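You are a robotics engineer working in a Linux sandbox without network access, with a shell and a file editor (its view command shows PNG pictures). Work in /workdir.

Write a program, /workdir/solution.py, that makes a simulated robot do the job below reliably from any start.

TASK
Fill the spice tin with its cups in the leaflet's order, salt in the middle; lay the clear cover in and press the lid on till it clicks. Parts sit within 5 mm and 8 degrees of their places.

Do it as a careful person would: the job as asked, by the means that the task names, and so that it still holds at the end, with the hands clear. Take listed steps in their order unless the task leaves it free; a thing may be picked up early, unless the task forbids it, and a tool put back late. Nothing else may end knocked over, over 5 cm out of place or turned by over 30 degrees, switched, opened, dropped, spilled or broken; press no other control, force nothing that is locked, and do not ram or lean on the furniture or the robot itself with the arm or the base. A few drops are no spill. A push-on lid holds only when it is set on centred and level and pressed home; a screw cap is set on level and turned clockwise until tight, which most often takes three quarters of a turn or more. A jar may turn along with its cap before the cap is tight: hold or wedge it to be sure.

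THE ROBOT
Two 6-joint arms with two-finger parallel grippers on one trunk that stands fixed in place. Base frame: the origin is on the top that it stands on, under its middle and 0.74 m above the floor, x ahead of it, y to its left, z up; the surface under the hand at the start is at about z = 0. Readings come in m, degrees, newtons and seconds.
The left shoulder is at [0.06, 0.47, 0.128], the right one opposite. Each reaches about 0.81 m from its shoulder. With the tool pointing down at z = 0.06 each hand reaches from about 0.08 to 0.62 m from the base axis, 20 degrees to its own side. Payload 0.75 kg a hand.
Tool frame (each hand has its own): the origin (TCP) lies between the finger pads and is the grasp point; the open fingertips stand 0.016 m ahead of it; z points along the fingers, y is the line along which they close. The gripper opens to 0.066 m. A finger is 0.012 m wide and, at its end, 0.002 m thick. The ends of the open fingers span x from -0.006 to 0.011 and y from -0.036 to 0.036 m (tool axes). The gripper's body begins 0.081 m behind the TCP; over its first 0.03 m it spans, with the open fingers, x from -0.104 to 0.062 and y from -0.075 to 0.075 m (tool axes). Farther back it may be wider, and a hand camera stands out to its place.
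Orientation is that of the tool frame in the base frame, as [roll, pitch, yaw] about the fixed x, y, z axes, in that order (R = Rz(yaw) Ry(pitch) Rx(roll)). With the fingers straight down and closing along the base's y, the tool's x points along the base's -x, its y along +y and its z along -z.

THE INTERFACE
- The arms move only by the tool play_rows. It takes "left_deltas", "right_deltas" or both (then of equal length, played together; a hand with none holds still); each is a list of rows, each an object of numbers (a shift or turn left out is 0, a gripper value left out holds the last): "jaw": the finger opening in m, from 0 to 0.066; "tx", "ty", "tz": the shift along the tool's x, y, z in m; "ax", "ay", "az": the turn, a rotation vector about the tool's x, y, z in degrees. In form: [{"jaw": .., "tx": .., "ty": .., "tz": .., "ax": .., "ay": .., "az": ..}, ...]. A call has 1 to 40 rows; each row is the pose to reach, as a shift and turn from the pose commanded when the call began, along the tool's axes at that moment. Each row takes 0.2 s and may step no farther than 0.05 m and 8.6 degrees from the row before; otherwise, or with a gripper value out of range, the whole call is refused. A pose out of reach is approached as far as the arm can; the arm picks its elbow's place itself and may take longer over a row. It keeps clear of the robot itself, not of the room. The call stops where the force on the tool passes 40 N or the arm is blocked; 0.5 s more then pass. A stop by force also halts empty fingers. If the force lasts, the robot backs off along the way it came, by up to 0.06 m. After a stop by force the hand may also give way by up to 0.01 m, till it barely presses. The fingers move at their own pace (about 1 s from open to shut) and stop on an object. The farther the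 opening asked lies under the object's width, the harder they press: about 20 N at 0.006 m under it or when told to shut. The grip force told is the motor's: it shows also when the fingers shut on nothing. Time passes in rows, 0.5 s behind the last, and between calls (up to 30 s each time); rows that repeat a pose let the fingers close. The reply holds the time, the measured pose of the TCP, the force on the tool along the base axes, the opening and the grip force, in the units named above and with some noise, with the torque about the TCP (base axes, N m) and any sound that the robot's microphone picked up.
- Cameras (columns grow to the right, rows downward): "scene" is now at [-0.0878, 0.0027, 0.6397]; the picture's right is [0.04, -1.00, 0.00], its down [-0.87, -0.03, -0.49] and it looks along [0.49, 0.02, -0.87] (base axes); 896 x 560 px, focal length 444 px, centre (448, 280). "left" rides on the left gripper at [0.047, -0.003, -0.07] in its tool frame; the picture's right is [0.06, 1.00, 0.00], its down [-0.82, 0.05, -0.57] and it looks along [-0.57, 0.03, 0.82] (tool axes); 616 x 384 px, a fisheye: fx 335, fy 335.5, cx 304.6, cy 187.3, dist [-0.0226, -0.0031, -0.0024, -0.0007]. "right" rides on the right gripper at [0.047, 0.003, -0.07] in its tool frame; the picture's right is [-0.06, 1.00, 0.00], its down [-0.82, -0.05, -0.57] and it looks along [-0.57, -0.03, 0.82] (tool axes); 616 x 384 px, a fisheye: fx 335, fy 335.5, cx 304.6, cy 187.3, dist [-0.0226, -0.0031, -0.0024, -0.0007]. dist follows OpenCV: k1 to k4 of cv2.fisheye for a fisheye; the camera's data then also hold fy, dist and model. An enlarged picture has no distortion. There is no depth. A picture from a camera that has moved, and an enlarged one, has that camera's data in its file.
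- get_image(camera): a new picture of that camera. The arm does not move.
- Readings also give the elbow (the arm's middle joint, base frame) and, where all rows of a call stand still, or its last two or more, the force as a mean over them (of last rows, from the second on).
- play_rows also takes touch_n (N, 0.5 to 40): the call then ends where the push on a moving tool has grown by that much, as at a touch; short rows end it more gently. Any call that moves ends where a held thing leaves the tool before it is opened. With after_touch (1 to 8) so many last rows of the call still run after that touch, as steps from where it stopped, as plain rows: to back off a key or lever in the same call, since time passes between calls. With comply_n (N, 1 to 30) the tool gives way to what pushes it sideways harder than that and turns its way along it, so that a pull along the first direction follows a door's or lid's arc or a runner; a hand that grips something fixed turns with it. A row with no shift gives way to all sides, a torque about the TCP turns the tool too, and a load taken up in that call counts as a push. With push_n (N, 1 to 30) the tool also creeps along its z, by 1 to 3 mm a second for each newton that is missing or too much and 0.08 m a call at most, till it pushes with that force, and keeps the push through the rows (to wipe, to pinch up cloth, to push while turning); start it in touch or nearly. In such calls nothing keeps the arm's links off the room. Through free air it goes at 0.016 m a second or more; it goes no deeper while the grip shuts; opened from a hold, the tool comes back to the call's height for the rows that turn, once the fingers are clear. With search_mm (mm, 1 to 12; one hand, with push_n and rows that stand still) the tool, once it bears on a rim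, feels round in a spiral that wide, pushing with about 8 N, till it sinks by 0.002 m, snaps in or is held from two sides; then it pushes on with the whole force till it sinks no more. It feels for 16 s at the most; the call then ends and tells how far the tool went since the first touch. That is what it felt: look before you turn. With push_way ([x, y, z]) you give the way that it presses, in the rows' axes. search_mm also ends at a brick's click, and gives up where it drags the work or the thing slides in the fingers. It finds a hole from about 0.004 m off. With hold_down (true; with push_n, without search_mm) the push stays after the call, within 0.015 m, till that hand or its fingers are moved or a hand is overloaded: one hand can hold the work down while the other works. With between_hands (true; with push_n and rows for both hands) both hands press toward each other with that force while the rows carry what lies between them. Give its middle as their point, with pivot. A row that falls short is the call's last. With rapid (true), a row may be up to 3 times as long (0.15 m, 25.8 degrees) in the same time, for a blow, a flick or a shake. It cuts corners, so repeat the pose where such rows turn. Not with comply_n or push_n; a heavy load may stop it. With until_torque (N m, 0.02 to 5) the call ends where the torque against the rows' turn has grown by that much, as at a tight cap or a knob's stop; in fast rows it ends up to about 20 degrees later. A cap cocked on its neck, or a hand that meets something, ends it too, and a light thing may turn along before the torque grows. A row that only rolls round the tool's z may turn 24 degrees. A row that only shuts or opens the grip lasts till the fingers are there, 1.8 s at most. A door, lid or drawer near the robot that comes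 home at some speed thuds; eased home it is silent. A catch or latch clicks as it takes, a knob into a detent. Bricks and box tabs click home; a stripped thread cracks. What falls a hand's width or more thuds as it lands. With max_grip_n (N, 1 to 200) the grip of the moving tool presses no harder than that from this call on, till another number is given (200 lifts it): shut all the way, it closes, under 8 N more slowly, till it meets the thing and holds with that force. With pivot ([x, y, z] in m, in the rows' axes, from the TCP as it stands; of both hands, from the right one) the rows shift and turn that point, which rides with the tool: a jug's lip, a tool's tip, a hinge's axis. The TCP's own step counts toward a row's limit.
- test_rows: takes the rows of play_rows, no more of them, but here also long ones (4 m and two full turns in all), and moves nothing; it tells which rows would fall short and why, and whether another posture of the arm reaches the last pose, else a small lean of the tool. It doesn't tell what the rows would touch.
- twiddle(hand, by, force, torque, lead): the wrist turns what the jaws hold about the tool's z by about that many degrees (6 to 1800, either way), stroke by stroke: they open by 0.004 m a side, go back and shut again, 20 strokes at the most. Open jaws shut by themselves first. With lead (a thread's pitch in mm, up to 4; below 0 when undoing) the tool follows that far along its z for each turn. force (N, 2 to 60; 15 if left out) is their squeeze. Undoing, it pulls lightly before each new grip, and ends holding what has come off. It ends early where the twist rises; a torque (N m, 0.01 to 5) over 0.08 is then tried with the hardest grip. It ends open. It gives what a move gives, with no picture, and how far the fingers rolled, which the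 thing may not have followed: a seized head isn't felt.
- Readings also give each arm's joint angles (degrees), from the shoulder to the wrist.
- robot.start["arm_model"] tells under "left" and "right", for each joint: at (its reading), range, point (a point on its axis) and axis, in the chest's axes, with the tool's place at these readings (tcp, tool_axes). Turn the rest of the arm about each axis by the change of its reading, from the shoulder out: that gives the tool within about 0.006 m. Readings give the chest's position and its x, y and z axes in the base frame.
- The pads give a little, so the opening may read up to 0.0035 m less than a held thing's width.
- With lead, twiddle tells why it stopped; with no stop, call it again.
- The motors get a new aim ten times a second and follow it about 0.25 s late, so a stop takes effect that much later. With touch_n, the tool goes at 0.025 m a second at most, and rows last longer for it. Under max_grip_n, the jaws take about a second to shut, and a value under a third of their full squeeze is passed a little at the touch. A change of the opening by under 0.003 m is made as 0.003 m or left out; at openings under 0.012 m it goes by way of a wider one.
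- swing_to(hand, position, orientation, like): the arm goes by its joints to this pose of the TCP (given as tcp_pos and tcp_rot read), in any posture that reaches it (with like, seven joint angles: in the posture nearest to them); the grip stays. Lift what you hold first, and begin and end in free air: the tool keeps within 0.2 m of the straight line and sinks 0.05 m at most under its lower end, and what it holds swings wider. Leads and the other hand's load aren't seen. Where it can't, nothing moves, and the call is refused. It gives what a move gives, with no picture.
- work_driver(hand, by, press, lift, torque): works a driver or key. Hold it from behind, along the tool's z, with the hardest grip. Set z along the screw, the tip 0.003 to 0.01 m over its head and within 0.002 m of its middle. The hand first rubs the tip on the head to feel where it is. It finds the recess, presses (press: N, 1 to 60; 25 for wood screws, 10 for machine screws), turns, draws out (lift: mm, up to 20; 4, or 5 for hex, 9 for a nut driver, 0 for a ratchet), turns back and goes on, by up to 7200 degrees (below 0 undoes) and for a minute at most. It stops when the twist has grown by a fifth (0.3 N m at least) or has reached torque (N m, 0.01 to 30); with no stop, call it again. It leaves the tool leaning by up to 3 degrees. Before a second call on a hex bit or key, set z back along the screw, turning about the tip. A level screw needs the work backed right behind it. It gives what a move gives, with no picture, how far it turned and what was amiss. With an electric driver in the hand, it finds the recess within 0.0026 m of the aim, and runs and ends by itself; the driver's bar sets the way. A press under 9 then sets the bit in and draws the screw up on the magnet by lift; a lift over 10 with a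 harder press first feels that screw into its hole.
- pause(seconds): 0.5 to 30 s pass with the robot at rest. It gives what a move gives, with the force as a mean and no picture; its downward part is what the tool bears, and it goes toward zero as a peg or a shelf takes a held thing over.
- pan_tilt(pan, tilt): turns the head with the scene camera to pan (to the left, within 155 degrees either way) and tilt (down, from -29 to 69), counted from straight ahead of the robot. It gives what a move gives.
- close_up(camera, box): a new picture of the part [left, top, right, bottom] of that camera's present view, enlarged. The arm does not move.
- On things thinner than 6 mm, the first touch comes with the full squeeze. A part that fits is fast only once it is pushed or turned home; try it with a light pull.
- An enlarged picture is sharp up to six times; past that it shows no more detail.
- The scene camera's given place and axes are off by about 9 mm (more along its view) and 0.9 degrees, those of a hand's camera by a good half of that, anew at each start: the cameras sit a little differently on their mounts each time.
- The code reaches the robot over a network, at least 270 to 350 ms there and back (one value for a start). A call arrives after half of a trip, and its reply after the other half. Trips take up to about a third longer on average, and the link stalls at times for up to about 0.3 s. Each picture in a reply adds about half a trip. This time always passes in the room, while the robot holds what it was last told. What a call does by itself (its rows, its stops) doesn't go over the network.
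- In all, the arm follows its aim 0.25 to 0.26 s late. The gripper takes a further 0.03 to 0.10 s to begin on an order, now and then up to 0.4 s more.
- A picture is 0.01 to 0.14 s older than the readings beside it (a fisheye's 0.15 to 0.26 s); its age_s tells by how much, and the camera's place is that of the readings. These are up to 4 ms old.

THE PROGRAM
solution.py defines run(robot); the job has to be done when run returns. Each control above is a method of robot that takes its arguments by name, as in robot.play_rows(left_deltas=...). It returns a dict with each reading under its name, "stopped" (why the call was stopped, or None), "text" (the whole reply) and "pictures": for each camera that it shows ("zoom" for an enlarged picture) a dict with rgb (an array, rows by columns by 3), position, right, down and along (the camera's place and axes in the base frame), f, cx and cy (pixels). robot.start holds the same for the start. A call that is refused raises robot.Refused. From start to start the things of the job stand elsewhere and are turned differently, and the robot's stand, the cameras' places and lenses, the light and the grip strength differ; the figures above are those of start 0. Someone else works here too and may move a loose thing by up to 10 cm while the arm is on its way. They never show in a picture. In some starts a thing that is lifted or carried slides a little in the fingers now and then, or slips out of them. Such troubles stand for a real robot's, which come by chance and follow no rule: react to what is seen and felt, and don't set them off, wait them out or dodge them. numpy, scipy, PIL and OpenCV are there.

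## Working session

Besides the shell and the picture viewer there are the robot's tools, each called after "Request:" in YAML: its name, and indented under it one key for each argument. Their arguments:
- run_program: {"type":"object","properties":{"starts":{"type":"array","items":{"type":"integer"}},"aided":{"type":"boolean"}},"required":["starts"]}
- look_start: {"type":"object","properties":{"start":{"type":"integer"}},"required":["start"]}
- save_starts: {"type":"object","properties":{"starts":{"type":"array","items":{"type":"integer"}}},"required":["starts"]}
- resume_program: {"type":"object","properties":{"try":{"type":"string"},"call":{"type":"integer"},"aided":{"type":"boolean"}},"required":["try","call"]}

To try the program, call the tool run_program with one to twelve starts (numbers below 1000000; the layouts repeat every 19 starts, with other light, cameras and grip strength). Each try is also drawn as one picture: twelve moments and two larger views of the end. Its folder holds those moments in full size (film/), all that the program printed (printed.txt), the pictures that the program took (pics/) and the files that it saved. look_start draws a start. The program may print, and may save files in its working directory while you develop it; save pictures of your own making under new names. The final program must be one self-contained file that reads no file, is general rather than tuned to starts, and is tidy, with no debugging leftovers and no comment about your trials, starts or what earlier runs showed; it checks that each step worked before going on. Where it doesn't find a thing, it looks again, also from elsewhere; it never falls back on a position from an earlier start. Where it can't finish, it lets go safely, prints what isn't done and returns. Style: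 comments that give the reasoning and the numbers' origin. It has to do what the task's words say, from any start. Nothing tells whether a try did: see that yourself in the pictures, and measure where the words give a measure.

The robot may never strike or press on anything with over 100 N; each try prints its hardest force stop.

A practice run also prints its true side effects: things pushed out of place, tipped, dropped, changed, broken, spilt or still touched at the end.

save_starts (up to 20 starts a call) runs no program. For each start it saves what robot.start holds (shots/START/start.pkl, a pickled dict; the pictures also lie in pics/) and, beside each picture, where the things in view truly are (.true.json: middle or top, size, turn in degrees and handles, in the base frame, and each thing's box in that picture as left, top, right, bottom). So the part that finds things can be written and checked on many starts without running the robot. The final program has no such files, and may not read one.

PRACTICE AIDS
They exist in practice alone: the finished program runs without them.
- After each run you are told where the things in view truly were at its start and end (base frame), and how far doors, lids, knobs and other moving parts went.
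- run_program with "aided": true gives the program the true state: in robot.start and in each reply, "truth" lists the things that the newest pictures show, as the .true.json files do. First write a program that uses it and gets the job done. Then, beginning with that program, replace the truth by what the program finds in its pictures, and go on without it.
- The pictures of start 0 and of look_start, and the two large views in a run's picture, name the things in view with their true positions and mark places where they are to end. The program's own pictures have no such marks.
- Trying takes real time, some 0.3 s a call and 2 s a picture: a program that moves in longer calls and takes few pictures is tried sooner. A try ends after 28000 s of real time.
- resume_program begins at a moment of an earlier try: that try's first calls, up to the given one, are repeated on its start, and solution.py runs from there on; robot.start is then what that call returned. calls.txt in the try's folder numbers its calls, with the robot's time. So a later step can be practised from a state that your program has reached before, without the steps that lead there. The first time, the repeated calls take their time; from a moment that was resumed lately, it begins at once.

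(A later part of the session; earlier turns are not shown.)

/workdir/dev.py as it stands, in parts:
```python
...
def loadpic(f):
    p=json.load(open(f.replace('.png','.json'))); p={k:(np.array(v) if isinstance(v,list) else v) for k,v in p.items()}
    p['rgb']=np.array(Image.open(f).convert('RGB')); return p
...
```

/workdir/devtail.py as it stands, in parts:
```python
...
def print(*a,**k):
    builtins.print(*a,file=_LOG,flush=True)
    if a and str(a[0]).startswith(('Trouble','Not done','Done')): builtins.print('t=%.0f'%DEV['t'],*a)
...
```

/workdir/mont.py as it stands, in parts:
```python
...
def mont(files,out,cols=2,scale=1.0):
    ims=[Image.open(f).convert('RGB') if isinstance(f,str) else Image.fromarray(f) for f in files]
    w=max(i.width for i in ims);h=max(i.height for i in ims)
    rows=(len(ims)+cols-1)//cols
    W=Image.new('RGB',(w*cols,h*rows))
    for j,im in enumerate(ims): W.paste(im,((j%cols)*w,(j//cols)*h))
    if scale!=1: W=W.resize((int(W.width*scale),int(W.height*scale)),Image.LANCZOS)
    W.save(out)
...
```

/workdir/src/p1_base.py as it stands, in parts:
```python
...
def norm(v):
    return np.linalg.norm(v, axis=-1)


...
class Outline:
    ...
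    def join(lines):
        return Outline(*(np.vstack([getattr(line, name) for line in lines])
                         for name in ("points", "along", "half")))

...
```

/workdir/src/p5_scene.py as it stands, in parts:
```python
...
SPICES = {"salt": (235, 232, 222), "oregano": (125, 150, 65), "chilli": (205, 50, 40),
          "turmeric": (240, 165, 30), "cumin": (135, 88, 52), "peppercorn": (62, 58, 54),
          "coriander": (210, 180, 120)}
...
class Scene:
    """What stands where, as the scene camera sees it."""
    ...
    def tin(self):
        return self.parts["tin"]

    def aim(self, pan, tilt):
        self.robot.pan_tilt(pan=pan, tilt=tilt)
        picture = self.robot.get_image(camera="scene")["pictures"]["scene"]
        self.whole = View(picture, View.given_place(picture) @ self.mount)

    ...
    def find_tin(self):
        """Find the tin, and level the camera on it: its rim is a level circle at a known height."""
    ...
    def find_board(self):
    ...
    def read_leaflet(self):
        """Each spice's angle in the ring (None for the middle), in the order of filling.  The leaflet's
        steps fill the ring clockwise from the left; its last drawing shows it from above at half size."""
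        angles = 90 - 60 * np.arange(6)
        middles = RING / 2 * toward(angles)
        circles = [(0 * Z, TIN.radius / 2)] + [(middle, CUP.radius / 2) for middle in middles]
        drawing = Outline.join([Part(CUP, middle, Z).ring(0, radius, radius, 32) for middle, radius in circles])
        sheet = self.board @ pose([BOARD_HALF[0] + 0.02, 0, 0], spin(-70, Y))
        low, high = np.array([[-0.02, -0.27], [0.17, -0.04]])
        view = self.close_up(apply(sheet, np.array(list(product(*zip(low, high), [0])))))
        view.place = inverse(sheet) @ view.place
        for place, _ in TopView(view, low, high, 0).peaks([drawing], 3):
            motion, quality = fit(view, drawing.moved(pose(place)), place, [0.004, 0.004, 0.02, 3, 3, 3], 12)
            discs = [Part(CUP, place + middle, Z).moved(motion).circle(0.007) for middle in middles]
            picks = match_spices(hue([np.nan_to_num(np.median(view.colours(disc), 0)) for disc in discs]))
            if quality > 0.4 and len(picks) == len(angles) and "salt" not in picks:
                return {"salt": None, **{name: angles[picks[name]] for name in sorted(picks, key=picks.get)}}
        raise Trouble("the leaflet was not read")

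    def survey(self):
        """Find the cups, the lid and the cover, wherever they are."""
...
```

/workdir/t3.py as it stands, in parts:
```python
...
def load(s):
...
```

Request:
run_program:
  starts: [19,20,21,22,23,24,25,26,27,28,29,30]
  aided: true

```text
start 19: the program ran to its end; ended at 22 s after 16 calls; force stops 0; side effects: none; picture: runs/023_start19/film.png
truly, at the start (base frame, m): round spice tin middle [0.32, -0.005, 0.043], turned -90.0 degrees; salt cup middle [0.186, -0.249, 0.025], turned 154.0 degrees; turmeric cup middle [0.223, 0.32, 0.031], turned 165.0 degrees; chilli cup middle [0.477, -0.005, 0.031], turned -90.0 degrees; oregano cup middle [0.196, -0.156, 0.027], turned 119.0 degrees; coriander cup middle [0.477, 0.083, 0.031], turned -90.0 degrees; peppercorn cup middle [0.198, 0.157, 0.027], turned 71.0 degrees; cumin cup middle [0.465, -0.084, 0.031], turned -13.0 degrees; clear cover middle [0.429, 0.279, 0.021], turned -90.0 degrees; spice tin lid middle [0.413, -0.237, 0.029], turned -90.0 degrees; dark wooden board middle [0.365, -0.005, 0.006], turned -90.0 degrees; red napkin middle [0.356, 0.485, 0.021], its own corners [[0.315, 0.506, 0.001], [0.341, 0.385, 0.003], [0.331, 0.545, 0.03], [0.366, 0.573, 0.001]], 20% lying open; spice tin leaflet middle [0.625, -0.005, 0.133], turned -90.0 degrees
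truly, at the end (base frame, m): round spice tin middle [0.32, -0.005, 0.043], turned -90.0 degrees; salt cup middle [0.186, -0.249, 0.025], turned 154.0 degrees; turmeric cup middle [0.223, 0.32, 0.031], turned 165.0 degrees; chilli cup middle [0.477, -0.005, 0.031], turned -90.0 degrees; oregano cup middle [0.196, -0.156, 0.027], turned 119.0 degrees; coriander cup middle [0.477, 0.083, 0.031], turned -90.0 degrees; peppercorn cup middle [0.198, 0.157, 0.027], turned 71.0 degrees; cumin cup middle [0.465, -0.084, 0.031], turned -13.0 degrees; clear cover middle [0.429, 0.279, 0.021], turned -90.0 degrees; spice tin lid middle [0.413, -0.237, 0.029], turned -90.0 degrees; red napkin middle [0.356, 0.485, 0.021], its own corners [[0.315, 0.506, 0.001], [0.341, 0.385, 0.003], [0.331, 0.545, 0.03], [0.366, 0.573, 0.001]], 20% lying open; red tape gun middle [0.159, 0.766, 0.029], turned 10.0 degrees
the leaflet was not read
9 ['lid', 'salt', 'peppercorn']

start 20: the program ran to its end; ended at 25 s after 19 calls; force stops 0; side effects: none; picture: runs/023_start20/film.png
truly, at the start (base frame, m): round spice tin middle [0.22, -0.005, 0.043], turned -90.0 degrees; salt cup middle [0.061, -0.161, 0.019], turned 135.0 degrees; turmeric cup middle [0.135, 0.282, 0.031], turned 87.0 degrees; chilli cup middle [0.377, -0.005, 0.031], turned -90.0 degrees; oregano cup middle [0.095, -0.303, 0.027], turned -176.0 degrees; coriander cup middle [0.377, 0.083, 0.031], turned -90.0 degrees; peppercorn cup middle [0.064, 0.153, 0.019], turned 12.0 degrees; cumin cup middle [0.377, -0.093, 0.031], turned -90.0 degrees; clear cover middle [0.313, 0.227, 0.021], turned -90.0 degrees; spice tin lid middle [0.277, -0.298, 0.029], turned -92.0 degrees; dark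 wooden board middle [0.265, -0.005, 0.006], turned -90.0 degrees; spice tin leaflet middle [0.525, -0.005, 0.133], turned -90.0 degrees; red napkin middle [0.256, 0.485, 0.021], its own corners [[0.215, 0.505, 0.001], [0.241, 0.385, 0.003], [0.231, 0.545, 0.03], [0.266, 0.573, 0.001]], 20% lying open
truly, at the end (base frame, m): round spice tin middle [0.22, -0.005, 0.043], turned -90.0 degrees; salt cup middle [0.061, -0.161, 0.019], turned 135.0 degrees; turmeric cup middle [0.135, 0.282, 0.031], turned 87.0 degrees; chilli cup middle [0.377, -0.005, 0.031], turned -90.0 degrees; oregano cup middle [0.095, -0.303, 0.027], turned -176.0 degrees; coriander cup middle [0.377, 0.083, 0.031], turned -90.0 degrees; peppercorn cup middle [0.064, 0.153, 0.019], turned 12.0 degrees; cumin cup middle [0.377, -0.093, 0.031], turned -90.0 degrees; clear cover middle [0.313, 0.227, 0.021], turned -90.0 degrees; spice tin lid middle [0.277, -0.298, 0.029], turned -92.0 degrees; red napkin middle [0.256, 0.485, 0.021], its own corners [[0.215, 0.505, 0.001], [0.241, 0.385, 0.003], [0.231, 0.545, 0.03], [0.266, 0.573, 0.001]], 20% lying open; red tape gun middle [0.059, 0.766, 0.029], turned 10.0 degrees
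the leaflet was not read
9 []

start 21: the program ran to its end; ended at 24 s after 20 calls; force stops 0; side effects: none; picture: runs/023_start21/film.png
truly, at the start (base frame, m): round spice tin middle [0.32, 0.045, 0.043], turned -90.0 degrees; salt cup middle [0.171, -0.2, 0.019], turned 16.0 degrees; turmeric cup middle [0.192, 0.328, 0.026], turned 36.0 degrees; chilli cup middle [0.474, 0.032, 0.031], turned 85.0 degrees; oregano cup middle [0.216, -0.112, 0.031], turned 53.0 degrees; coriander cup middle [0.477, 0.133, 0.031], turned -90.0 degrees; peppercorn cup middle [0.233, 0.22, 0.031], turned -14.0 degrees; cumin cup middle [0.477, -0.043, 0.031], turned -90.0 degrees; clear cover middle [0.413, 0.277, 0.021], turned -90.0 degrees; spice tin lid middle [0.413, -0.187, 0.029], turned -90.0 degrees; red napkin middle [0.356, 0.535, 0.021], its own corners [[0.315, 0.555, 0.001], [0.341, 0.435, 0.003], [0.331, 0.595, 0.03], [0.366, 0.623, 0.001]], 20% lying open
truly, at the end (base frame, m): round spice tin middle [0.32, 0.045, 0.043], turned -90.0 degrees; salt cup middle [0.171, -0.2, 0.019], turned 16.0 degrees; turmeric cup middle [0.192, 0.328, 0.026], turned 36.0 degrees; chilli cup middle [0.474, 0.032, 0.031], turned 85.0 degrees; oregano cup middle [0.216, -0.112, 0.031], turned 53.0 degrees; coriander cup middle [0.477, 0.133, 0.031], turned -90.0 degrees; peppercorn cup middle [0.233, 0.22, 0.031], turned -14.0 degrees; cumin cup middle [0.477, -0.043, 0.031], turned -90.0 degrees; clear cover middle [0.413, 0.277, 0.021], turned -90.0 degrees; spice tin lid middle [0.413, -0.187, 0.029], turned -90.0 degrees; red napkin middle [0.356, 0.535, 0.021], its own corners [[0.315, 0.555, 0.001], [0.341, 0.435, 0.003], [0.331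, 0.595, 0.03], [0.366, 0.623, 0.001]], 20% lying open; red tape gun middle [0.159, 0.816, 0.029], turned 10.0 degrees
the leaflet was not read
10 []

start 22: the program ran to its end; ended at 27 s after 20 calls; force stops 0; side effects: none; picture: runs/023_start22/film.png
truly, at the start (base frame, m): round spice tin middle [0.32, -0.055, 0.043], turned -90.0 degrees; salt cup middle [0.172, -0.336, 0.019], turned 89.0 degrees; turmeric cup middle [0.163, 0.196, 0.019], turned 29.0 degrees; chilli cup middle [0.477, -0.055, 0.031], turned -90.0 degrees; oregano cup middle [0.22, -0.212, 0.031], turned 123.0 degrees; coriander cup middle [0.477, 0.033, 0.031], turned -90.0 degrees; peppercorn cup middle [0.163, 0.084, 0.019], turned 121.0 degrees; cumin cup middle [0.477, -0.143, 0.031], turned -90.0 degrees; clear cover middle [0.374, 0.21, 0.021], turned -171.0 degrees; spice tin lid middle [0.413, -0.287, 0.029], turned -90.0 degrees; dark wooden board middle [0.365, -0.055, 0.006], turned -90.0 degrees; red napkin middle [0.356, 0.435, 0.021], its own corners [[0.315, 0.456, 0.001], [0.341, 0.335, 0.003], [0.331, 0.495, 0.03], [0.366, 0.523, 0.001]], 20% lying open; spice tin leaflet middle [0.629, -0.069, 0.133], turned -90.0 degrees
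truly, at the end (base frame, m): round spice tin middle [0.32, -0.055, 0.043], turned -90.0 degrees; salt cup middle [0.172, -0.336, 0.019], turned 89.0 degrees; turmeric cup middle [0.163, 0.196, 0.019], turned 29.0 degrees; chilli cup middle [0.477, -0.055, 0.031], turned -90.0 degrees; oregano cup middle [0.22, -0.212, 0.031], turned 123.0 degrees; coriander cup middle [0.477, 0.033, 0.031], turned -90.0 degrees; peppercorn cup middle [0.163, 0.084, 0.019], turned 121.0 degrees; cumin cup middle [0.477, -0.143, 0.031], turned -90.0 degrees; clear cover middle [0.374, 0.21, 0.021], turned -171.0 degrees; spice tin lid middle [0.413, -0.287, 0.029], turned -90.0 degrees; red napkin middle [0.356, 0.435, 0.021], its own corners [[0.315, 0.456, 0.001], [0.341, 0.335, 0.003], [0.331, 0.495, 0.03], [0.366, 0.523, 0.001]], 20% lying open; red tape gun middle [0.159, 0.716, 0.029], turned 10.0 degrees
the leaflet was not read
10 []

start 23: the program ran to its end; ended at 26 s after 20 calls; force stops 0; side effects: none; picture: runs/023_start23/film.png
truly, at the start (base frame, m): round spice tin middle [0.27, -0.005, 0.043], turned -90.0 degrees; salt cup middle [0.144, -0.311, 0.026], turned -161.0 degrees; turmeric cup middle [0.232, 0.189, 0.031], turned 174.0 degrees; chilli cup middle [0.427, -0.054, 0.031], turned -13.0 degrees; oregano cup middle [0.185, -0.224, 0.031], turned 89.0 degrees; coriander cup middle [0.427, 0.083, 0.031], turned -90.0 degrees; peppercorn cup middle [0.122, 0.247, 0.019], turned 33.0 degrees; cumin cup middle [0.4, -0.176, 0.031], turned -108.0 degrees; clear cover middle [0.363, 0.227, 0.021], turned -90.0 degrees; spice tin lid middle [0.342, -0.33, 0.029], turned -99.0 degrees; dark wooden board middle [0.315, -0.005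, 0.006], turned -90.0 degrees; red napkin middle [0.306, 0.485, 0.021], its own corners [[0.265, 0.505, 0.001], [0.291, 0.385, 0.003], [0.281, 0.545, 0.03], [0.316, 0.573, 0.001]], 20% lying open; spice tin leaflet middle [0.575, -0.005, 0.133], turned -90.0 degrees
truly, at the end (base frame, m): round spice tin middle [0.27, -0.005, 0.043], turned -90.0 degrees; salt cup middle [0.144, -0.311, 0.026], turned -161.0 degrees; turmeric cup middle [0.232, 0.189, 0.031], turned 174.0 degrees; chilli cup middle [0.427, -0.054, 0.031], turned -13.0 degrees; oregano cup middle [0.185, -0.224, 0.031], turned 89.0 degrees; coriander cup middle [0.427, 0.083, 0.031], turned -90.0 degrees; peppercorn cup middle [0.122, 0.247, 0.019], turned 33.0 degrees; cumin cup middle [0.4, -0.176, 0.031], turned -108.0 degrees; clear cover middle [0.363, 0.227, 0.021], turned -90.0 degrees; spice tin lid middle [0.342, -0.33, 0.029], turned -99.0 degrees; red napkin middle [0.306, 0.485, 0.021], its own corners [[0.265, 0.505, 0.001], [0.291, 0.385, 0.003], [0.281, 0.545, 0.03], [0.316, 0.573, 0.001]], 20% lying open; red tape gun middle [0.109, 0.766, 0.029], turned 10.0 degrees
the leaflet was not read
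10 []

start 24: the program ran to its end; ended at 26 s after 18 calls; force stops 0; side effects: none; picture: runs/023_start24/film.png
truly, at the start (base frame, m): round spice tin middle [0.32, -0.055, 0.043], turned -90.0 degrees; salt cup middle [0.178, -0.345, 0.019], turned 102.0 degrees; turmeric cup middle [0.214, 0.249, 0.031], turned 5.0 degrees; chilli cup middle [0.477, -0.055, 0.031], turned -90.0 degrees; oregano cup middle [0.191, -0.209, 0.026], turned -108.0 degrees; coriander cup middle [0.477, 0.033, 0.031], turned -90.0 degrees; peppercorn cup middle [0.262, 0.135, 0.031], turned 22.0 degrees; cumin cup middle [0.477, -0.143, 0.031], turned -90.0 degrees; clear cover middle [0.413, 0.177, 0.021], turned -90.0 degrees; spice tin lid middle [0.413, -0.287, 0.029], turned -90.0 degrees; dark wooden board middle [0.365, -0.055, 0.006], turned -90.0 degrees; red napkin middle [0.356, 0.435, 0.021], its own corners [[0.315, 0.456, 0.001], [0.341, 0.335, 0.003], [0.331, 0.495, 0.03], [0.366, 0.523, 0.001]], 20% lying open; spice tin leaflet middle [0.625, -0.055, 0.133], turned -90.0 degrees
truly, at the end (base frame, m): round spice tin middle [0.32, -0.055, 0.043], turned -90.0 degrees; salt cup middle [0.178, -0.345, 0.019], turned 102.0 degrees; turmeric cup middle [0.214, 0.249, 0.031], turned 5.0 degrees; chilli cup middle [0.477, -0.055, 0.031], turned -90.0 degrees; oregano cup middle [0.191, -0.209, 0.026], turned -108.0 degrees; coriander cup middle [0.477, 0.033, 0.031], turned -90.0 degrees; peppercorn cup middle [0.262, 0.135, 0.031], turned 22.0 degrees; cumin cup middle [0.477, -0.143, 0.031], turned -90.0 degrees; clear cover middle [0.413, 0.177, 0.021], turned -90.0 degrees; spice tin lid middle [0.413, -0.287, 0.029], turned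 -90.0 degrees; red napkin middle [0.356, 0.435, 0.021], its own corners [[0.315, 0.456, 0.001], [0.341, 0.335, 0.003], [0.331, 0.495, 0.03], [0.366, 0.523, 0.001]], 20% lying open; red tape gun middle [0.159, 0.716, 0.029], turned 10.0 degrees
the leaflet was not read
10 ['oregano', 'cumin']

start 25: the program ran to its end; ended at 28 s after 20 calls; force stops 0; side effects: none; picture: runs/023_start25/film.png
truly, at the start (base frame, m): round spice tin middle [0.32, -0.005, 0.043], turned -90.0 degrees; salt cup middle [0.17, -0.194, 0.019], turned -155.0 degrees; turmeric cup middle [0.242, 0.144, 0.031], turned 168.0 degrees; chilli cup middle [0.477, -0.005, 0.031], turned -90.0 degrees; oregano cup middle [0.194, -0.302, 0.027], turned -36.0 degrees; coriander cup middle [0.458, 0.087, 0.031], turned -180.0 degrees; peppercorn cup middle [0.168, 0.279, 0.019], turned -131.0 degrees; cumin cup middle [0.477, -0.093, 0.031], turned -90.0 degrees; clear cover middle [0.413, 0.227, 0.021], turned -90.0 degrees; spice tin lid middle [0.413, -0.237, 0.029], turned -90.0 degrees; dark wooden board middle [0.365, -0.005, 0.006], turned -90.0 degrees; red napkin middle [0.356, 0.485, 0.021], its own corners [[0.315, 0.506, 0.001], [0.341, 0.385, 0.003], [0.331, 0.545, 0.03], [0.366, 0.573, 0.001]], 20% lying open; spice tin leaflet middle [0.63, 0.011, 0.133], turned -90.0 degrees
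truly, at the end (base frame, m): round spice tin middle [0.32, -0.005, 0.043], turned -90.0 degrees; salt cup middle [0.17, -0.194, 0.019], turned -155.0 degrees; turmeric cup middle [0.242, 0.144, 0.031], turned 168.0 degrees; chilli cup middle [0.477, -0.005, 0.031], turned -90.0 degrees; oregano cup middle [0.194, -0.302, 0.027], turned -36.0 degrees; coriander cup middle [0.458, 0.087, 0.031], turned -180.0 degrees; peppercorn cup middle [0.168, 0.279, 0.019], turned -131.0 degrees; cumin cup middle [0.477, -0.093, 0.031], turned -90.0 degrees; clear cover middle [0.413, 0.227, 0.021], turned -90.0 degrees; spice tin lid middle [0.413, -0.237, 0.029], turned -90.0 degrees; red napkin middle [0.356, 0.485, 0.021], its own corners [[0.315, 0.506, 0.001], [0.341, 0.385, 0.003], [0.331, 0.545, 0.03], [0.366, 0.573, 0.001]], 20% lying open; red tape gun middle [0.159, 0.766, 0.029], turned 10.0 degrees
the leaflet was not read
10 []

start 26: the program ran to its end; ended at 30 s after 19 calls; force stops 0; side effects: none; picture: runs/023_start26/film.png
truly, at the start (base frame, m): round spice tin middle [0.32, -0.055, 0.043], turned -90.0 degrees; salt cup middle [0.272, -0.38, 0.031], turned 66.0 degrees; turmeric cup middle [0.193, 0.247, 0.026], turned -65.0 degrees; chilli cup middle [0.477, -0.055, 0.031], turned -90.0 degrees; oregano cup middle [0.185, -0.204, 0.025], turned -163.0 degrees; coriander cup middle [0.477, 0.033, 0.031], turned -90.0 degrees; peppercorn cup middle [0.172, 0.121, 0.019], turned 72.0 degrees; cumin cup middle [0.477, -0.143, 0.031], turned -90.0 degrees; clear cover middle [0.411, 0.195, 0.021], turned 95.0 degrees; spice tin lid middle [0.413, -0.287, 0.029], turned -90.0 degrees; dark wooden board middle [0.365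, -0.055, 0.006], turned -90.0 degrees; spice tin leaflet middle [0.625, -0.055, 0.133], turned -90.0 degrees; red napkin middle [0.356, 0.435, 0.021], its own corners [[0.315, 0.456, 0.001], [0.341, 0.335, 0.003], [0.331, 0.495, 0.03], [0.366, 0.523, 0.001]], 20% lying open
truly, at the end (base frame, m): round spice tin middle [0.32, -0.055, 0.043], turned -90.0 degrees; salt cup middle [0.272, -0.38, 0.031], turned 66.0 degrees; turmeric cup middle [0.193, 0.247, 0.026], turned -65.0 degrees; chilli cup middle [0.477, -0.055, 0.031], turned -90.0 degrees; oregano cup middle [0.185, -0.204, 0.025], turned -163.0 degrees; coriander cup middle [0.477, 0.033, 0.031], turned -90.0 degrees; peppercorn cup middle [0.172, 0.121, 0.019], turned 72.0 degrees; cumin cup middle [0.477, -0.143, 0.031], turned -90.0 degrees; clear cover middle [0.411, 0.195, 0.021], turned 95.0 degrees; spice tin lid middle [0.413, -0.287, 0.029], turned -90.0 degrees; red napkin middle [0.356, 0.435, 0.021], its own corners [[0.315, 0.456, 0.001], [0.341, 0.335, 0.003], [0.331, 0.495, 0.03], [0.366, 0.523, 0.001]], 20% lying open; red tape gun middle [0.159, 0.716, 0.029], turned 10.0 degrees
the leaflet was not read
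10 ['lid']

start 27: the program ran to its end; ended at 23 s after 18 calls; force stops 0; side effects: none; picture: runs/023_start27/film.png
truly, at the start (base frame, m): round spice tin middle [0.316, -0.058, 0.043], turned -90.0 degrees; salt cup middle [0.238, -0.335, 0.031], turned -77.0 degrees; turmeric cup middle [0.265, 0.114, 0.031], turned -107.0 degrees; chilli cup middle [0.473, -0.059, 0.031], turned -90.0 degrees; oregano cup middle [0.255, -0.21, 0.031], turned -90.0 degrees; coriander cup middle [0.474, 0.029, 0.031], turned -90.0 degrees; peppercorn cup middle [0.169, 0.096, 0.019], turned 32.0 degrees; cumin cup middle [0.473, -0.147, 0.031], turned -90.0 degrees; clear cover middle [0.411, 0.173, 0.021], turned -90.0 degrees; spice tin lid middle [0.435, -0.387, 0.028], turned -97.0 degrees; dark wooden board middle [0.361, -0.059, 0.006], turned -90.0 degrees; spice tin leaflet middle [0.625, -0.055, 0.133], turned -90.0 degrees; red napkin middle [0.356, 0.435, 0.021], its own corners [[0.315, 0.456, 0.001], [0.341, 0.335, 0.003], [0.331, 0.495, 0.03], [0.366, 0.523, 0.001]], 20% lying open
truly, at the end (base frame, m): round spice tin middle [0.316, -0.058, 0.043], turned -90.0 degrees; salt cup middle [0.238, -0.335, 0.031], turned -77.0 degrees; turmeric cup middle [0.265, 0.114, 0.031], turned -107.0 degrees; chilli cup middle [0.473, -0.059, 0.031], turned -90.0 degrees; oregano cup middle [0.255, -0.21, 0.031], turned -90.0 degrees; coriander cup middle [0.474, 0.029, 0.031], turned -90.0 degrees; peppercorn cup middle [0.169, 0.096, 0.019], turned 32.0 degrees; cumin cup middle [0.473, -0.147, 0.031], turned -90.0 degrees; clear cover middle [0.411, 0.173, 0.021], turned -90.0 degrees; spice tin lid middle [0.435, -0.387,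 0.028], turned -97.0 degrees; red napkin middle [0.356, 0.435, 0.021], its own corners [[0.315, 0.456, 0.001], [0.341, 0.335, 0.003], [0.331, 0.495, 0.03], [0.366, 0.523, 0.001]], 20% lying open; red tape gun middle [0.159, 0.716, 0.029], turned 10.0 degrees
the leaflet was not read
9 ['peppercorn']

start 28: the program ran to its end; ended at 25 s after 18 calls; force stops 0; side effects: none; picture: runs/023_start28/film.png
truly, at the start (base frame, m): round spice tin middle [0.32, -0.055, 0.043], turned -90.0 degrees; salt cup middle [0.213, -0.355, 0.031], turned -86.0 degrees; turmeric cup middle [0.237, 0.246, 0.031], turned 12.0 degrees; chilli cup middle [0.477, -0.055, 0.031], turned -90.0 degrees; oregano cup middle [0.161, -0.137, 0.019], turned 90.0 degrees; coriander cup middle [0.477, 0.033, 0.031], turned -90.0 degrees; peppercorn cup middle [0.161, 0.094, 0.019], turned 178.0 degrees; cumin cup middle [0.477, -0.143, 0.031], turned -90.0 degrees; clear cover middle [0.413, 0.177, 0.021], turned -90.0 degrees; spice tin lid middle [0.413, -0.287, 0.029], turned -90.0 degrees; dark wooden board middle [0.365, -0.055, 0.006], turned -90.0 degrees; spice tin leaflet middle [0.625, -0.055, 0.133], turned -90.0 degrees; red napkin middle [0.356, 0.435, 0.021], its own corners [[0.315, 0.456, 0.001], [0.341, 0.335, 0.003], [0.331, 0.495, 0.03], [0.366, 0.523, 0.001]], 20% lying open
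truly, at the end (base frame, m): round spice tin middle [0.32, -0.055, 0.043], turned -90.0 degrees; salt cup middle [0.213, -0.355, 0.031], turned -86.0 degrees; turmeric cup middle [0.237, 0.246, 0.031], turned 12.0 degrees; chilli cup middle [0.477, -0.055, 0.031], turned -90.0 degrees; oregano cup middle [0.161, -0.137, 0.019], turned 90.0 degrees; coriander cup middle [0.477, 0.033, 0.031], turned -90.0 degrees; peppercorn cup middle [0.161, 0.094, 0.019], turned 178.0 degrees; cumin cup middle [0.477, -0.143, 0.031], turned -90.0 degrees; clear cover middle [0.413, 0.177, 0.021], turned -90.0 degrees; spice tin lid middle [0.413, -0.287, 0.029], turned -90.0 degrees; red napkin middle [0.356, 0.435, 0.021], its own corners [[0.315, 0.456, 0.001], [0.341, 0.335, 0.003], [0.331, 0.495, 0.03], [0.366, 0.523, 0.001]], 20% lying open; red tape gun middle [0.159, 0.716, 0.029], turned 10.0 degrees
the leaflet was not read
9 ['lid']

start 29: the program ran to its end; ended at 26 s after 18 calls; force stops 0; side effects: none; picture: runs/023_start29/film.png
truly, at the start (base frame, m): round spice tin middle [0.315, -0.027, 0.043], turned 81.0 degrees; salt cup middle [0.264, -0.316, 0.031], turned -102.0 degrees; turmeric cup middle [0.274, 0.264, 0.031], turned -17.0 degrees; chilli cup middle [0.477, -0.055, 0.031], turned -90.0 degrees; oregano cup middle [0.179, -0.226, 0.019], turned 129.0 degrees; coriander cup middle [0.477, 0.033, 0.031], turned -90.0 degrees; peppercorn cup middle [0.186, 0.177, 0.025], turned 94.0 degrees; cumin cup middle [0.477, -0.143, 0.031], turned -90.0 degrees; clear cover middle [0.413, 0.177, 0.021], turned -90.0 degrees; spice tin lid middle [0.413, -0.287, 0.029], turned -90.0 degrees; dark wooden board middle [0.365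, -0.055, 0.006], turned -90.0 degrees; red napkin middle [0.356, 0.435, 0.021], its own corners [[0.315, 0.456, 0.001], [0.341, 0.335, 0.003], [0.331, 0.495, 0.03], [0.366, 0.523, 0.001]], 20% lying open; spice tin leaflet middle [0.625, -0.055, 0.133], turned -90.0 degrees
truly, at the end (base frame, m): round spice tin middle [0.315, -0.027, 0.043], turned 81.0 degrees; salt cup middle [0.264, -0.316, 0.031], turned -102.0 degrees; turmeric cup middle [0.274, 0.264, 0.031], turned -17.0 degrees; chilli cup middle [0.477, -0.055, 0.031], turned -90.0 degrees; oregano cup middle [0.179, -0.226, 0.019], turned 129.0 degrees; coriander cup middle [0.477, 0.033, 0.031], turned -90.0 degrees; peppercorn cup middle [0.186, 0.177, 0.025], turned 94.0 degrees; cumin cup middle [0.477, -0.143, 0.031], turned -90.0 degrees; clear cover middle [0.413, 0.177, 0.021], turned -90.0 degrees; spice tin lid middle [0.413, -0.287, 0.029], turned -90.0 degrees; red napkin middle [0.356, 0.435, 0.021], its own corners [[0.315, 0.456, 0.001], [0.341, 0.335, 0.003], [0.331, 0.495, 0.03], [0.366, 0.523, 0.001]], 20% lying open; red tape gun middle [0.159, 0.716, 0.029], turned 10.0 degrees
the leaflet was not read
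10 ['lid', 'salt']

start 30: the program ran to its end; ended at 24 s after 19 calls; force stops 0; side effects: none; picture: runs/023_start30/film.png
truly, at the start (base frame, m): round spice tin middle [0.267, 0.043, 0.043], turned -90.0 degrees; salt cup middle [0.201, -0.288, 0.031], turned 92.0 degrees; turmeric cup middle [0.205, 0.317, 0.031], turned 105.0 degrees; chilli cup middle [0.406, 0.051, 0.031], turned 87.0 degrees; oregano cup middle [0.149, -0.118, 0.029], turned 74.0 degrees; coriander cup middle [0.424, 0.132, 0.031], turned -90.0 degrees; peppercorn cup middle [0.219, 0.211, 0.031], turned 115.0 degrees; cumin cup middle [0.425, -0.044, 0.031], turned -90.0 degrees; clear cover middle [0.36, 0.275, 0.021], turned -90.0 degrees; spice tin lid middle [0.361, -0.189, 0.029], turned -90.0 degrees; red napkin middle [0.306, 0.535, 0.021], its own corners [[0.265, 0.555, 0.001], [0.291, 0.435, 0.003], [0.281, 0.595, 0.03], [0.316, 0.623, 0.001]], 20% lying open
truly, at the end (base frame, m): round spice tin middle [0.267, 0.043, 0.043], turned -90.0 degrees; salt cup middle [0.201, -0.288, 0.031], turned 92.0 degrees; turmeric cup middle [0.205, 0.317, 0.031], turned 105.0 degrees; chilli cup middle [0.406, 0.051, 0.031], turned 87.0 degrees; oregano cup middle [0.149, -0.118, 0.029], turned 74.0 degrees; coriander cup middle [0.424, 0.132, 0.031], turned -90.0 degrees; peppercorn cup middle [0.219, 0.211, 0.031], turned 115.0 degrees; cumin cup middle [0.425, -0.044, 0.031], turned -90.0 degrees; clear cover middle [0.36, 0.275, 0.021], turned -90.0 degrees; spice tin lid middle [0.361, -0.189, 0.029], turned -90.0 degrees; red napkin middle [0.306, 0.535, 0.021], its own corners [[0.265, 0.555, 0.001], [0.291, 0.435, 0.003], [0.281, 0.595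, 0.03], [0.316, 0.623, 0.001]], 20% lying open; red tape gun middle [0.109, 0.816, 0.029], turned 10.0 degrees
the leaflet was not read
10 ['oregano']
```

```bash
cd /workdir && cat >> dev.py <<'E'
class Fake:
    """replays a run's scene pictures: close_up gives the recorded one with the nearest box"""
    Refused=KeyError
    def __init__(s,run,first=0,last=10**9):
        s.D=pickle.load(open(run+'/dev.pkl','rb')); s.start=pickle.load(open('/workdir/shots/0/start.pkl','rb'))
        fs=sorted(f for f in glob.glob(f'{run}/pics/*.png') if not os.path.basename(f).startswith('000'))
        cs=[c for c in s.D['calls'] if c[1] in('get_image','close_up')]
        s.recs=[(c,f) for c,f in zip(cs,fs) if first<=c[0]<=last and c[2]['camera']=='scene']
    def pan_tilt(s,**k): pass
    def get_image(s,camera): return dict(pictures={camera:loadpic([f for c,f in s.recs if c[1]=='get_image'][0])})
    def close_up(s,camera,box):
        c,f=min(((c,f) for c,f in s.recs if c[1]=='close_up'),key=lambda e:norm(np.subtract(e[0][2]['box'],box)))
        s.last=f; return dict(pictures=dict(zoom=loadpic(f)))
def true_part(T,n): return [v for k,v in T.items() if n in k and (n!='tin' or 'round' in k)][0]
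E
for s in 19 20 24 27 28 29; do echo == $s; grep -v "fit_part<\|fit_in\|find_b" runs/023_start$s/log.txt | sed 's/  */ /g' | tr '\n' ';' | cut -c1-900; echo; done; rm -f pics/a.png; python - <<'E'
from dev import *
ims=[]
for s in (19,27):
    R=Fake(f'runs/023_start{s}'); S=Scene(R); S.aim(0,60); S.find_tin(); S.find_board()
    try: S.read_leaflet()
    except Trouble: pass
    ims+=[R.recs[0][1],R.last]
mont(ims,'pics/a.png',2,0.8)
E
```

```text
== 19
 fit 007_zoom read_leaflet<_go q 0.80 shift [-2.2 -0.7 -5. ] turn [ 0.7 10.5 -0.1]; fit 007_zoom read_leaflet<_go q 0.37 shift [-0.4 0.9 -1.5] turn [ 4.4 10. -0.1]; fit 007_zoom read_leaflet<_go q 0.37 shift [1. 1.9 4.5] turn [0.8 6.6 0.9];tin [ 5. -15. -0.] tilt 0/0;lid [ -2. -16. 6.] tilt 0/0;cover [ 5. -16. 6.] tilt 0/0;salt [ 3. -24. 0.] tilt 28/16;oregano [ 0. -14. 2.] tilt 21/21;chilli [ 10. -17. -5.] tilt 1/0;cumin [ 6. -18. -1.] tilt 0/0;peppercorn [ -6. -15. 11.] tilt 3/23;coriander [ 8. -16. -0.] tilt 0/0;

== 20
 fit 007_zoom read_leaflet<_go q 0.63 shift [-4. -1.1 -8.1] turn [ 0.2 10.2 -0.1]; fit 007_zoom read_leaflet<_go q 0.30 shift [-1.3 -1.7 -5.7] turn [-2.4 4. 0.4]; fit 007_zoom read_leaflet<_go q 0.28 shift [-1.2 0.7 -2.2] turn [ 1. 8.2 -0.4];tin [-10. 3. -0.] tilt 0/0;lid [-12. 4. 6.] tilt 0/0;cover [-14. 4. 5.] tilt 0/0;salt [-11. 0. -1.] tilt 0/0;oregano [-14. 4. 6.] tilt 16/20;chilli [-7. 4. -3.] tilt 0/0;cumin [-7. 3. -2.] tilt 0/0;peppercorn [-14. 3. 3.] tilt 0/0;coriander [-9. 5. 0.] tilt 1/0;

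== 24
 fit 007_zoom read_leaflet<_go q 0.64 shift [ 0. -0.4 0.8] turn [-0.1 9.8 0.5]; fit 007_zoom read_leaflet<_go q 0.30 shift [-3. -2.2 -7.6] turn [4. 7.1 0.2]; fit 007_zoom read_leaflet<_go q 0.29 shift [-2.4 -1.4 -5. ] turn [-0.9 0.8 1.6];tin [ 7. 15. -0.] tilt 0/0;lid [ 7. 17. 6.] tilt 0/0;cover [-0. 18. 4.] tilt 1/0;salt [ 9. 11. 4.] tilt 1/0;oregano [9. 5. 3.] tilt 27/18;chilli [11. 17. -4.] tilt 2/0;turmeric [-1. 15. 2.] tilt 1/0;cumin [15. 16. -6.] tilt 1/0;peppercorn [ 0. 15. 4.] tilt 1/0;coriander [ 8. 19. -1.] tilt 1/0;

== 27
 fit 007_zoom read_leaflet<_go q 0.78 shift [ -4.1 -2.3 -11.2] turn [0.3 8.9 0.3]; fit 007_zoom read_leaflet<_go q 0.36 shift [ -3.3 -1.6 -11.2] turn [ 1.7 6.4 -0.6]; fit 007_zoom read_leaflet<_go q 0.35 shift [-2. -2. -5.9] turn [0.1 7.6 0.1];tin [ 5. 7. -0.] tilt 0/0;lid [5. 9. 6.] tilt 7/8;cover [-2. 10. 4.] tilt 0/0;salt [7. 5. 2.] tilt 2/0;oregano [5. 5. 1.] tilt 2/0;chilli [10. 9. -5.] tilt 1/0;cumin [10. 8. -4.] tilt 1/0;peppercorn [-2. 6. 7.] tilt 0/0;coriander [ 5. 10. -1.] tilt 1/0;

== 28
 fit 007_zoom read_leaflet<_go q 0.74 shift [-2.2 -2. -5.9] turn [-0.4 9.9 0.1]; fit 007_zoom read_leaflet<_go q 0.32 shift [-1.5 -1. -3.9] turn [-0.2 7.6 0.6]; fit 007_zoom read_leaflet<_go q 0.35 shift [ 0.4 -1.3 0. ] turn [4.3 6.3 0.2];tin [-2. 1. -0.] tilt 0/0;lid [-9. 1. 6.] tilt 0/0;cover [-3. 2. 4.] tilt 0/0;salt [-7. 0. 3.] tilt 1/0;oregano [-6. 2. 2.] tilt 2/0;chilli [ 2. -1. -4.] tilt 2/0;cumin [-0. -2. -2.] tilt 1/0;peppercorn [-5. 3. 6.] tilt 0/0;coriander [0. 1. 0.] tilt 0/0;

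== 29
 fit 007_zoom read_leaflet<_go q 0.74 shift [-1.4 -1.5 -4.9] turn [0.5 9.2 0.1]; fit 007_zoom read_leaflet<_go q 0.33 shift [1.5 1.2 5.1] turn [-3.6 5.4 1.6]; fit 007_zoom read_leaflet<_go q 0.34 shift [0.1 0.7 1.4] turn [-0.7 7.1 0.1];tin [-10. -0. -0.] tilt 0/0;lid [-17. -1. 6.] tilt 0/0;cover [-10. 0. 4.] tilt 0/0;salt [-10. -6. -7.] tilt 2/0;oregano [-14. -0. 2.] tilt 1/0;chilli [-6. -2. -3.] tilt 0/0;turmeric [-7. 4. -0.] tilt 1/0;cumin [-7. -4. -4.] tilt 1/0;peppercorn [-8. 4. -1.] tilt 16/15;coriander [-6. -1. -2.] tilt 1/0;
```

View /workdir/pics/a.png

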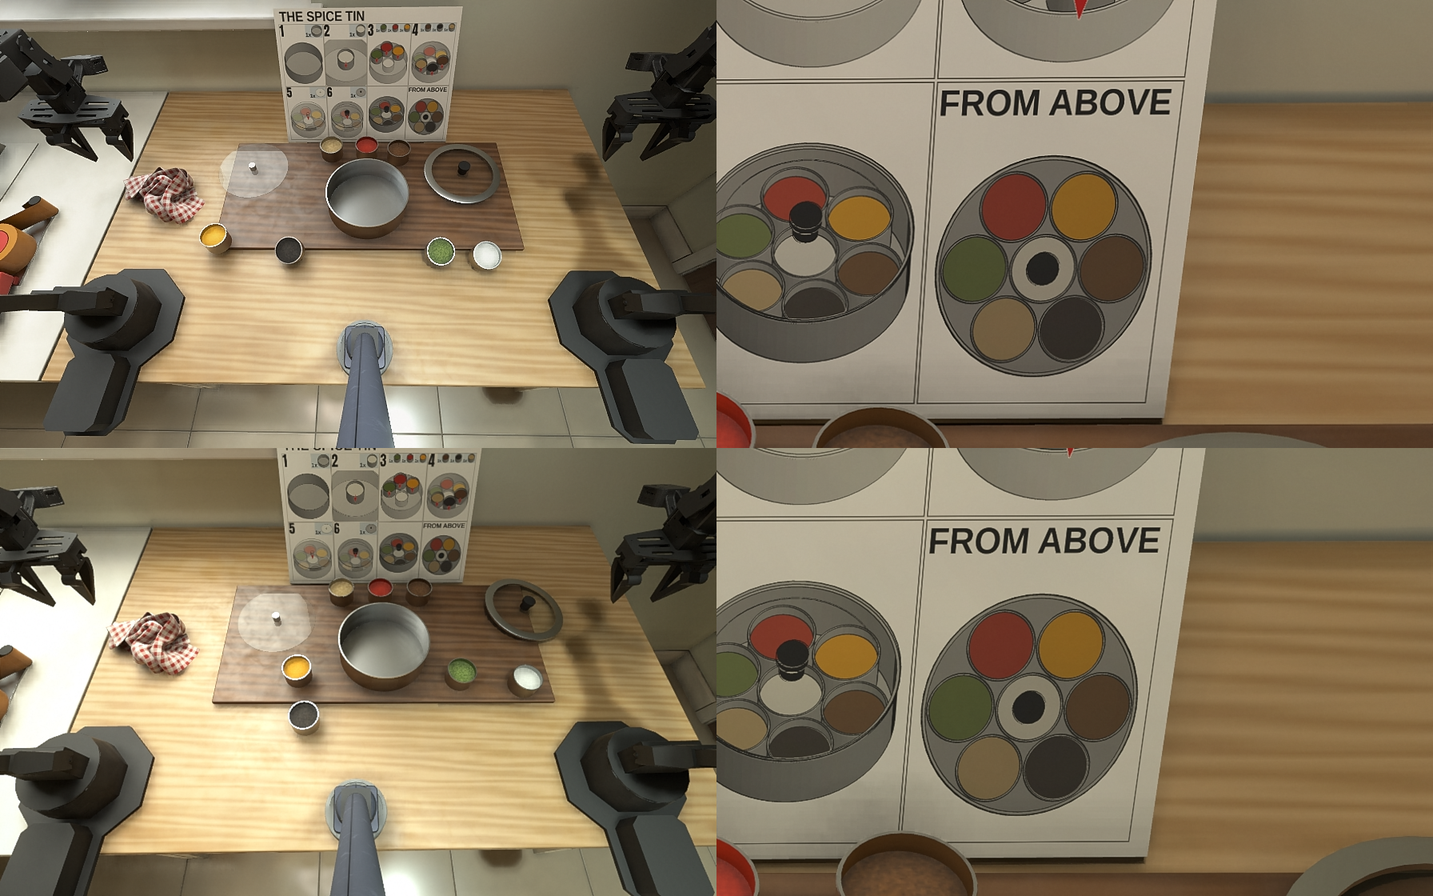

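```bash
cd /workdir && sed -i 's/spin(-70, Y))/spin(-60, Y))/' src/p5_scene.py && cat > t10.py <<'E'
from dev import *
import dev
rows=[]; leaf=[]
raw={}
_h=dev.hue
def grab(c):
    c=np.asarray(c); r=_h(c)
    if c.ndim==1: raw[tuple(r)]=c
    elif len(c)==6: leaf.append(c)
    return r
for s in range(19,31):
    R=Fake(f'runs/023_start{s}'); S=Scene(R); S.aim(0,60); S.find_tin(); S.find_board(); T=R.D['truth']
    dev.hue=grab; n=len(leaf)
    try: S.read_leaflet()
    except Trouble: pass
    L=leaf[n]
    got=[]; S.name_cups=lambda c,b: got.extend(c); S.survey()
    off=S.tin.middle-true_part(T,'tin')['centre']; cols={}; false=[]
    for q,p,c in sorted(got,key=lambda e:-e[0]):
        m=[n for n in SPICES if norm(p.middle-off-T[n+' cup']['centre'])<0.03]
        if m: cols.setdefault(m[0],(q,raw[tuple(c)]))
        elif q>0.25: false.append((q,raw.get(tuple(c))))
    rows.append((s,cols,L,false))
    print(s,' '.join('%.2f %3d,%3d,%3d'%(cols[n][0],*cols[n][1]) if n in cols else '-' for n in SPICES),'false',[round(float(q),2) for q,_ in false])
    print('  leaf          ',' '.join('     %3d,%3d,%3d'%tuple(c) for c in L))
pickle.dump(rows,open('colours.pkl','wb'))
E
python t10.py
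```

```text
19 0.55 239,240,234 0.58 126,146, 82 0.50 161, 55, 41 0.76 241,201, 84 0.63  97, 67, 44 0.47  67, 63, 57 0.60 184,158,110 false []
  leaf                 72, 75, 44      108, 47, 35      131, 91, 32       73, 55, 38       48, 42, 37      111, 91, 64
20 0.53 248,241,226 0.47 106,117, 62 0.55 176, 58, 43 0.64 254,200, 77 0.54 101, 67, 43 0.53  83, 73, 65 0.59 206,169,114 false []
  leaf                 59, 58, 33       86, 35, 24      106, 70, 22       58, 41, 27       38, 32, 27       92, 71, 48
21 0.55 242,247,251 0.76 121,143, 85 0.51 159, 57, 46 0.79 215,159, 44 0.55  95, 69, 49 0.75  67, 65, 61 0.67 179,159,114 false []
  leaf                 63, 68, 44       95, 42, 35      115, 84, 32       64, 49, 37       41, 38, 36       96, 82, 62
22 0.63 254,254,254 0.65 169,193,110 0.45 192, 71, 54 0.57 254,212, 80 0.48 114, 81, 54 0.61  87, 86, 79 0.53 218,194,137 false [0.26]
  leaf                 78, 80, 47      117, 51, 37      143, 99, 34       79, 59, 39       52, 46, 39      120, 98, 66
23 0.67 254,254,254 0.62 144,157, 89 0.64 178, 59, 45 0.71 251,176, 49 0.65 113, 77, 52 0.73  74, 66, 61 0.72 198,163,112 false [0.27, 0.26, 0.26]
  leaf                 77, 76, 45      113, 48, 36      139, 94, 33       78, 56, 38       51, 44, 38      120, 94, 65
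24 0.64 254,254,254 0.62 156,175, 98 0.46 198, 70, 53 0.65 253,198, 72 0.50 119, 82, 55 0.56  87, 80, 72 0.51 214,181,126 false [0.26]
  leaf                 76, 78, 46      112, 49, 37      137, 95, 33       76, 56, 39       51, 45, 39      117, 95, 66
25 0.53 234,240,236 0.79 117,137, 74 0.55 161, 57, 44 0.69 227,177, 57 0.58  95, 68, 46 0.67  69, 67, 62 0.75 183,162,114 false []
  leaf                 63, 67, 40       95, 42, 32      116, 82, 29       64, 49, 34       42, 38, 33       98, 83, 58
26 0.67 196,212,208 0.72 103,130, 76 0.50 166, 66, 57 0.59 199,158, 50 0.51  93, 73, 55 0.70  64, 69, 70 0.66 159,152,117 false [0.26, 0.26]
  leaf                 57, 66, 42       83, 40, 32      101, 77, 29       57, 46, 34       37, 36, 34       89, 80, 60
27 0.48 254,254,253 0.62 134,157, 83 0.46 175, 61, 44 0.58 254,217, 83 0.51  99, 71, 46 0.55  92, 88, 77 0.55 189,164,108 false [0.29]
  leaf                 72, 76, 44      107, 48, 35      132, 94, 32       73, 55, 37       48, 44, 36      111, 92, 62
28 0.64 203,195,177 0.59 119,129, 67 0.50 143, 45, 32 0.68 254,199, 78 0.53  74, 48, 29 0.63  76, 67, 58 0.61 158,125, 80 false [0.28, 0.25]
  leaf                 54, 53, 29       82, 32, 22      100, 66, 20       56, 38, 24       36, 29, 24       85, 65, 43
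29 0.54 253,242,224 0.62 143,157, 85 0.57 203, 71, 55 0.62 254,204, 68 0.52 116, 80, 54 0.65  78, 71, 65 0.62 200,168,117 false [0.27, 0.26]
  leaf                 73, 73, 43      107, 45, 33      130, 87, 30       72, 51, 35       48, 40, 34      113, 90, 62
30 0.65 217,217,203 0.73 108,124, 67 0.61 153, 52, 39 0.74 245,189, 66 0.59  87, 59, 38 0.71  79, 73, 66 0.72 178,150,101 false [0.26]
  leaf                 62, 63, 36       93, 40, 29      114, 78, 26       63, 46, 31       41, 36, 30       95, 77, 53
```

```bash
cd /workdir && python - <<'E'
from dev import *
rows=pickle.load(open('colours.pkl','rb'))
C=np.array([[r[1][n][1] for n in SPICES] for r in rows]); L=np.array([r[2] for r in rows])
K=np.exp(np.log(C).mean(0)).round(); print(K, np.exp(np.log(L).mean(0)).round())
def h(c,e=10,wb=0.7):
    r,g,b=np.moveaxis(np.log(c+e),-1,0); return np.stack([r-g,wb*(b-g),0.35*g],-1)
for e,wb in((10,.7),(3,.7),(3,.5),(0,.5)):
  for nm,D,k in(('cups',C,K),('leaf',L,K[1:])):
    d=h(D,e,wb)[:,None]-h(k,e,wb)[None,:,None]; i=np.arange(len(k)); light=np.median(d[:,i,i],1)
    m=norm(d-light[:,None,None]); right=m[:,i,i].copy(); m[:,i,i]=9
    print(e,wb,nm,'right max',right.max(0).round(2),'wrong min',m.min((0,1)).round(2),'light',abs(light).max(0).round(2))
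E
```

```text
[[237. 237. 230.]
 [128. 146.  81.]
 [172.  60.  46.]
 [241. 190.  66.]
 [100.  70.  47.]
 [ 77.  72.  66.]
 [189. 162. 112.]] [[ 67.  69.  41.]
 [100.  43.  33.]
 [122.  85.  30.]
 [ 68.  50.  35.]
 [ 44.  39.  34.]
 [104.  85.  59.]]
10 0.7 cups right max [0.07 0.08 0.05 0.18 0.05 0.05 0.03] wrong min [0.23 0.28 0.63 0.34 0.28 0.3  0.28] light [0.1  0.07 0.06]
10 0.7 leaf right max [0.09 0.3  0.11 0.15 0.06 0.02] wrong min [0.24 0.36 0.41 0.18 0.29 0.29] light [0.09 0.07 0.27]
3 0.7 cups right max [0.07 0.08 0.06 0.2  0.06 0.05 0.03] wrong min [0.23 0.29 0.66 0.36 0.31 0.32 0.29] light [0.11 0.07 0.07]
3 0.7 leaf right max [0.08 0.3  0.11 0.15 0.06 0.02] wrong min [0.26 0.4  0.47 0.2  0.31 0.31] light [0.11 0.07 0.3 ]
3 0.5 cups right max [0.06 0.08 0.06 0.16 0.06 0.05 0.03] wrong min [0.2  0.27 0.66 0.26 0.31 0.28 0.25] light [0.11 0.05 0.07]
3 0.5 leaf right max [0.08 0.3  0.11 0.15 0.04 0.02] wrong min [0.25 0.4  0.35 0.2  0.29 0.29] light [0.11 0.05 0.3 ]
0 0.5 cups right max [0.06 0.08 0.06 0.17 0.07 0.05 0.03] wrong min [0.21 0.28 0.67 0.27 0.32 0.29 0.25] light [0.11 0.05 0.07]
0 0.5 leaf right max [0.08 0.31 0.11 0.16 0.04 0.02] wrong min [0.25 0.41 0.37 0.2  0.3  0.3 ] light [0.12 0.05 0.31]
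```

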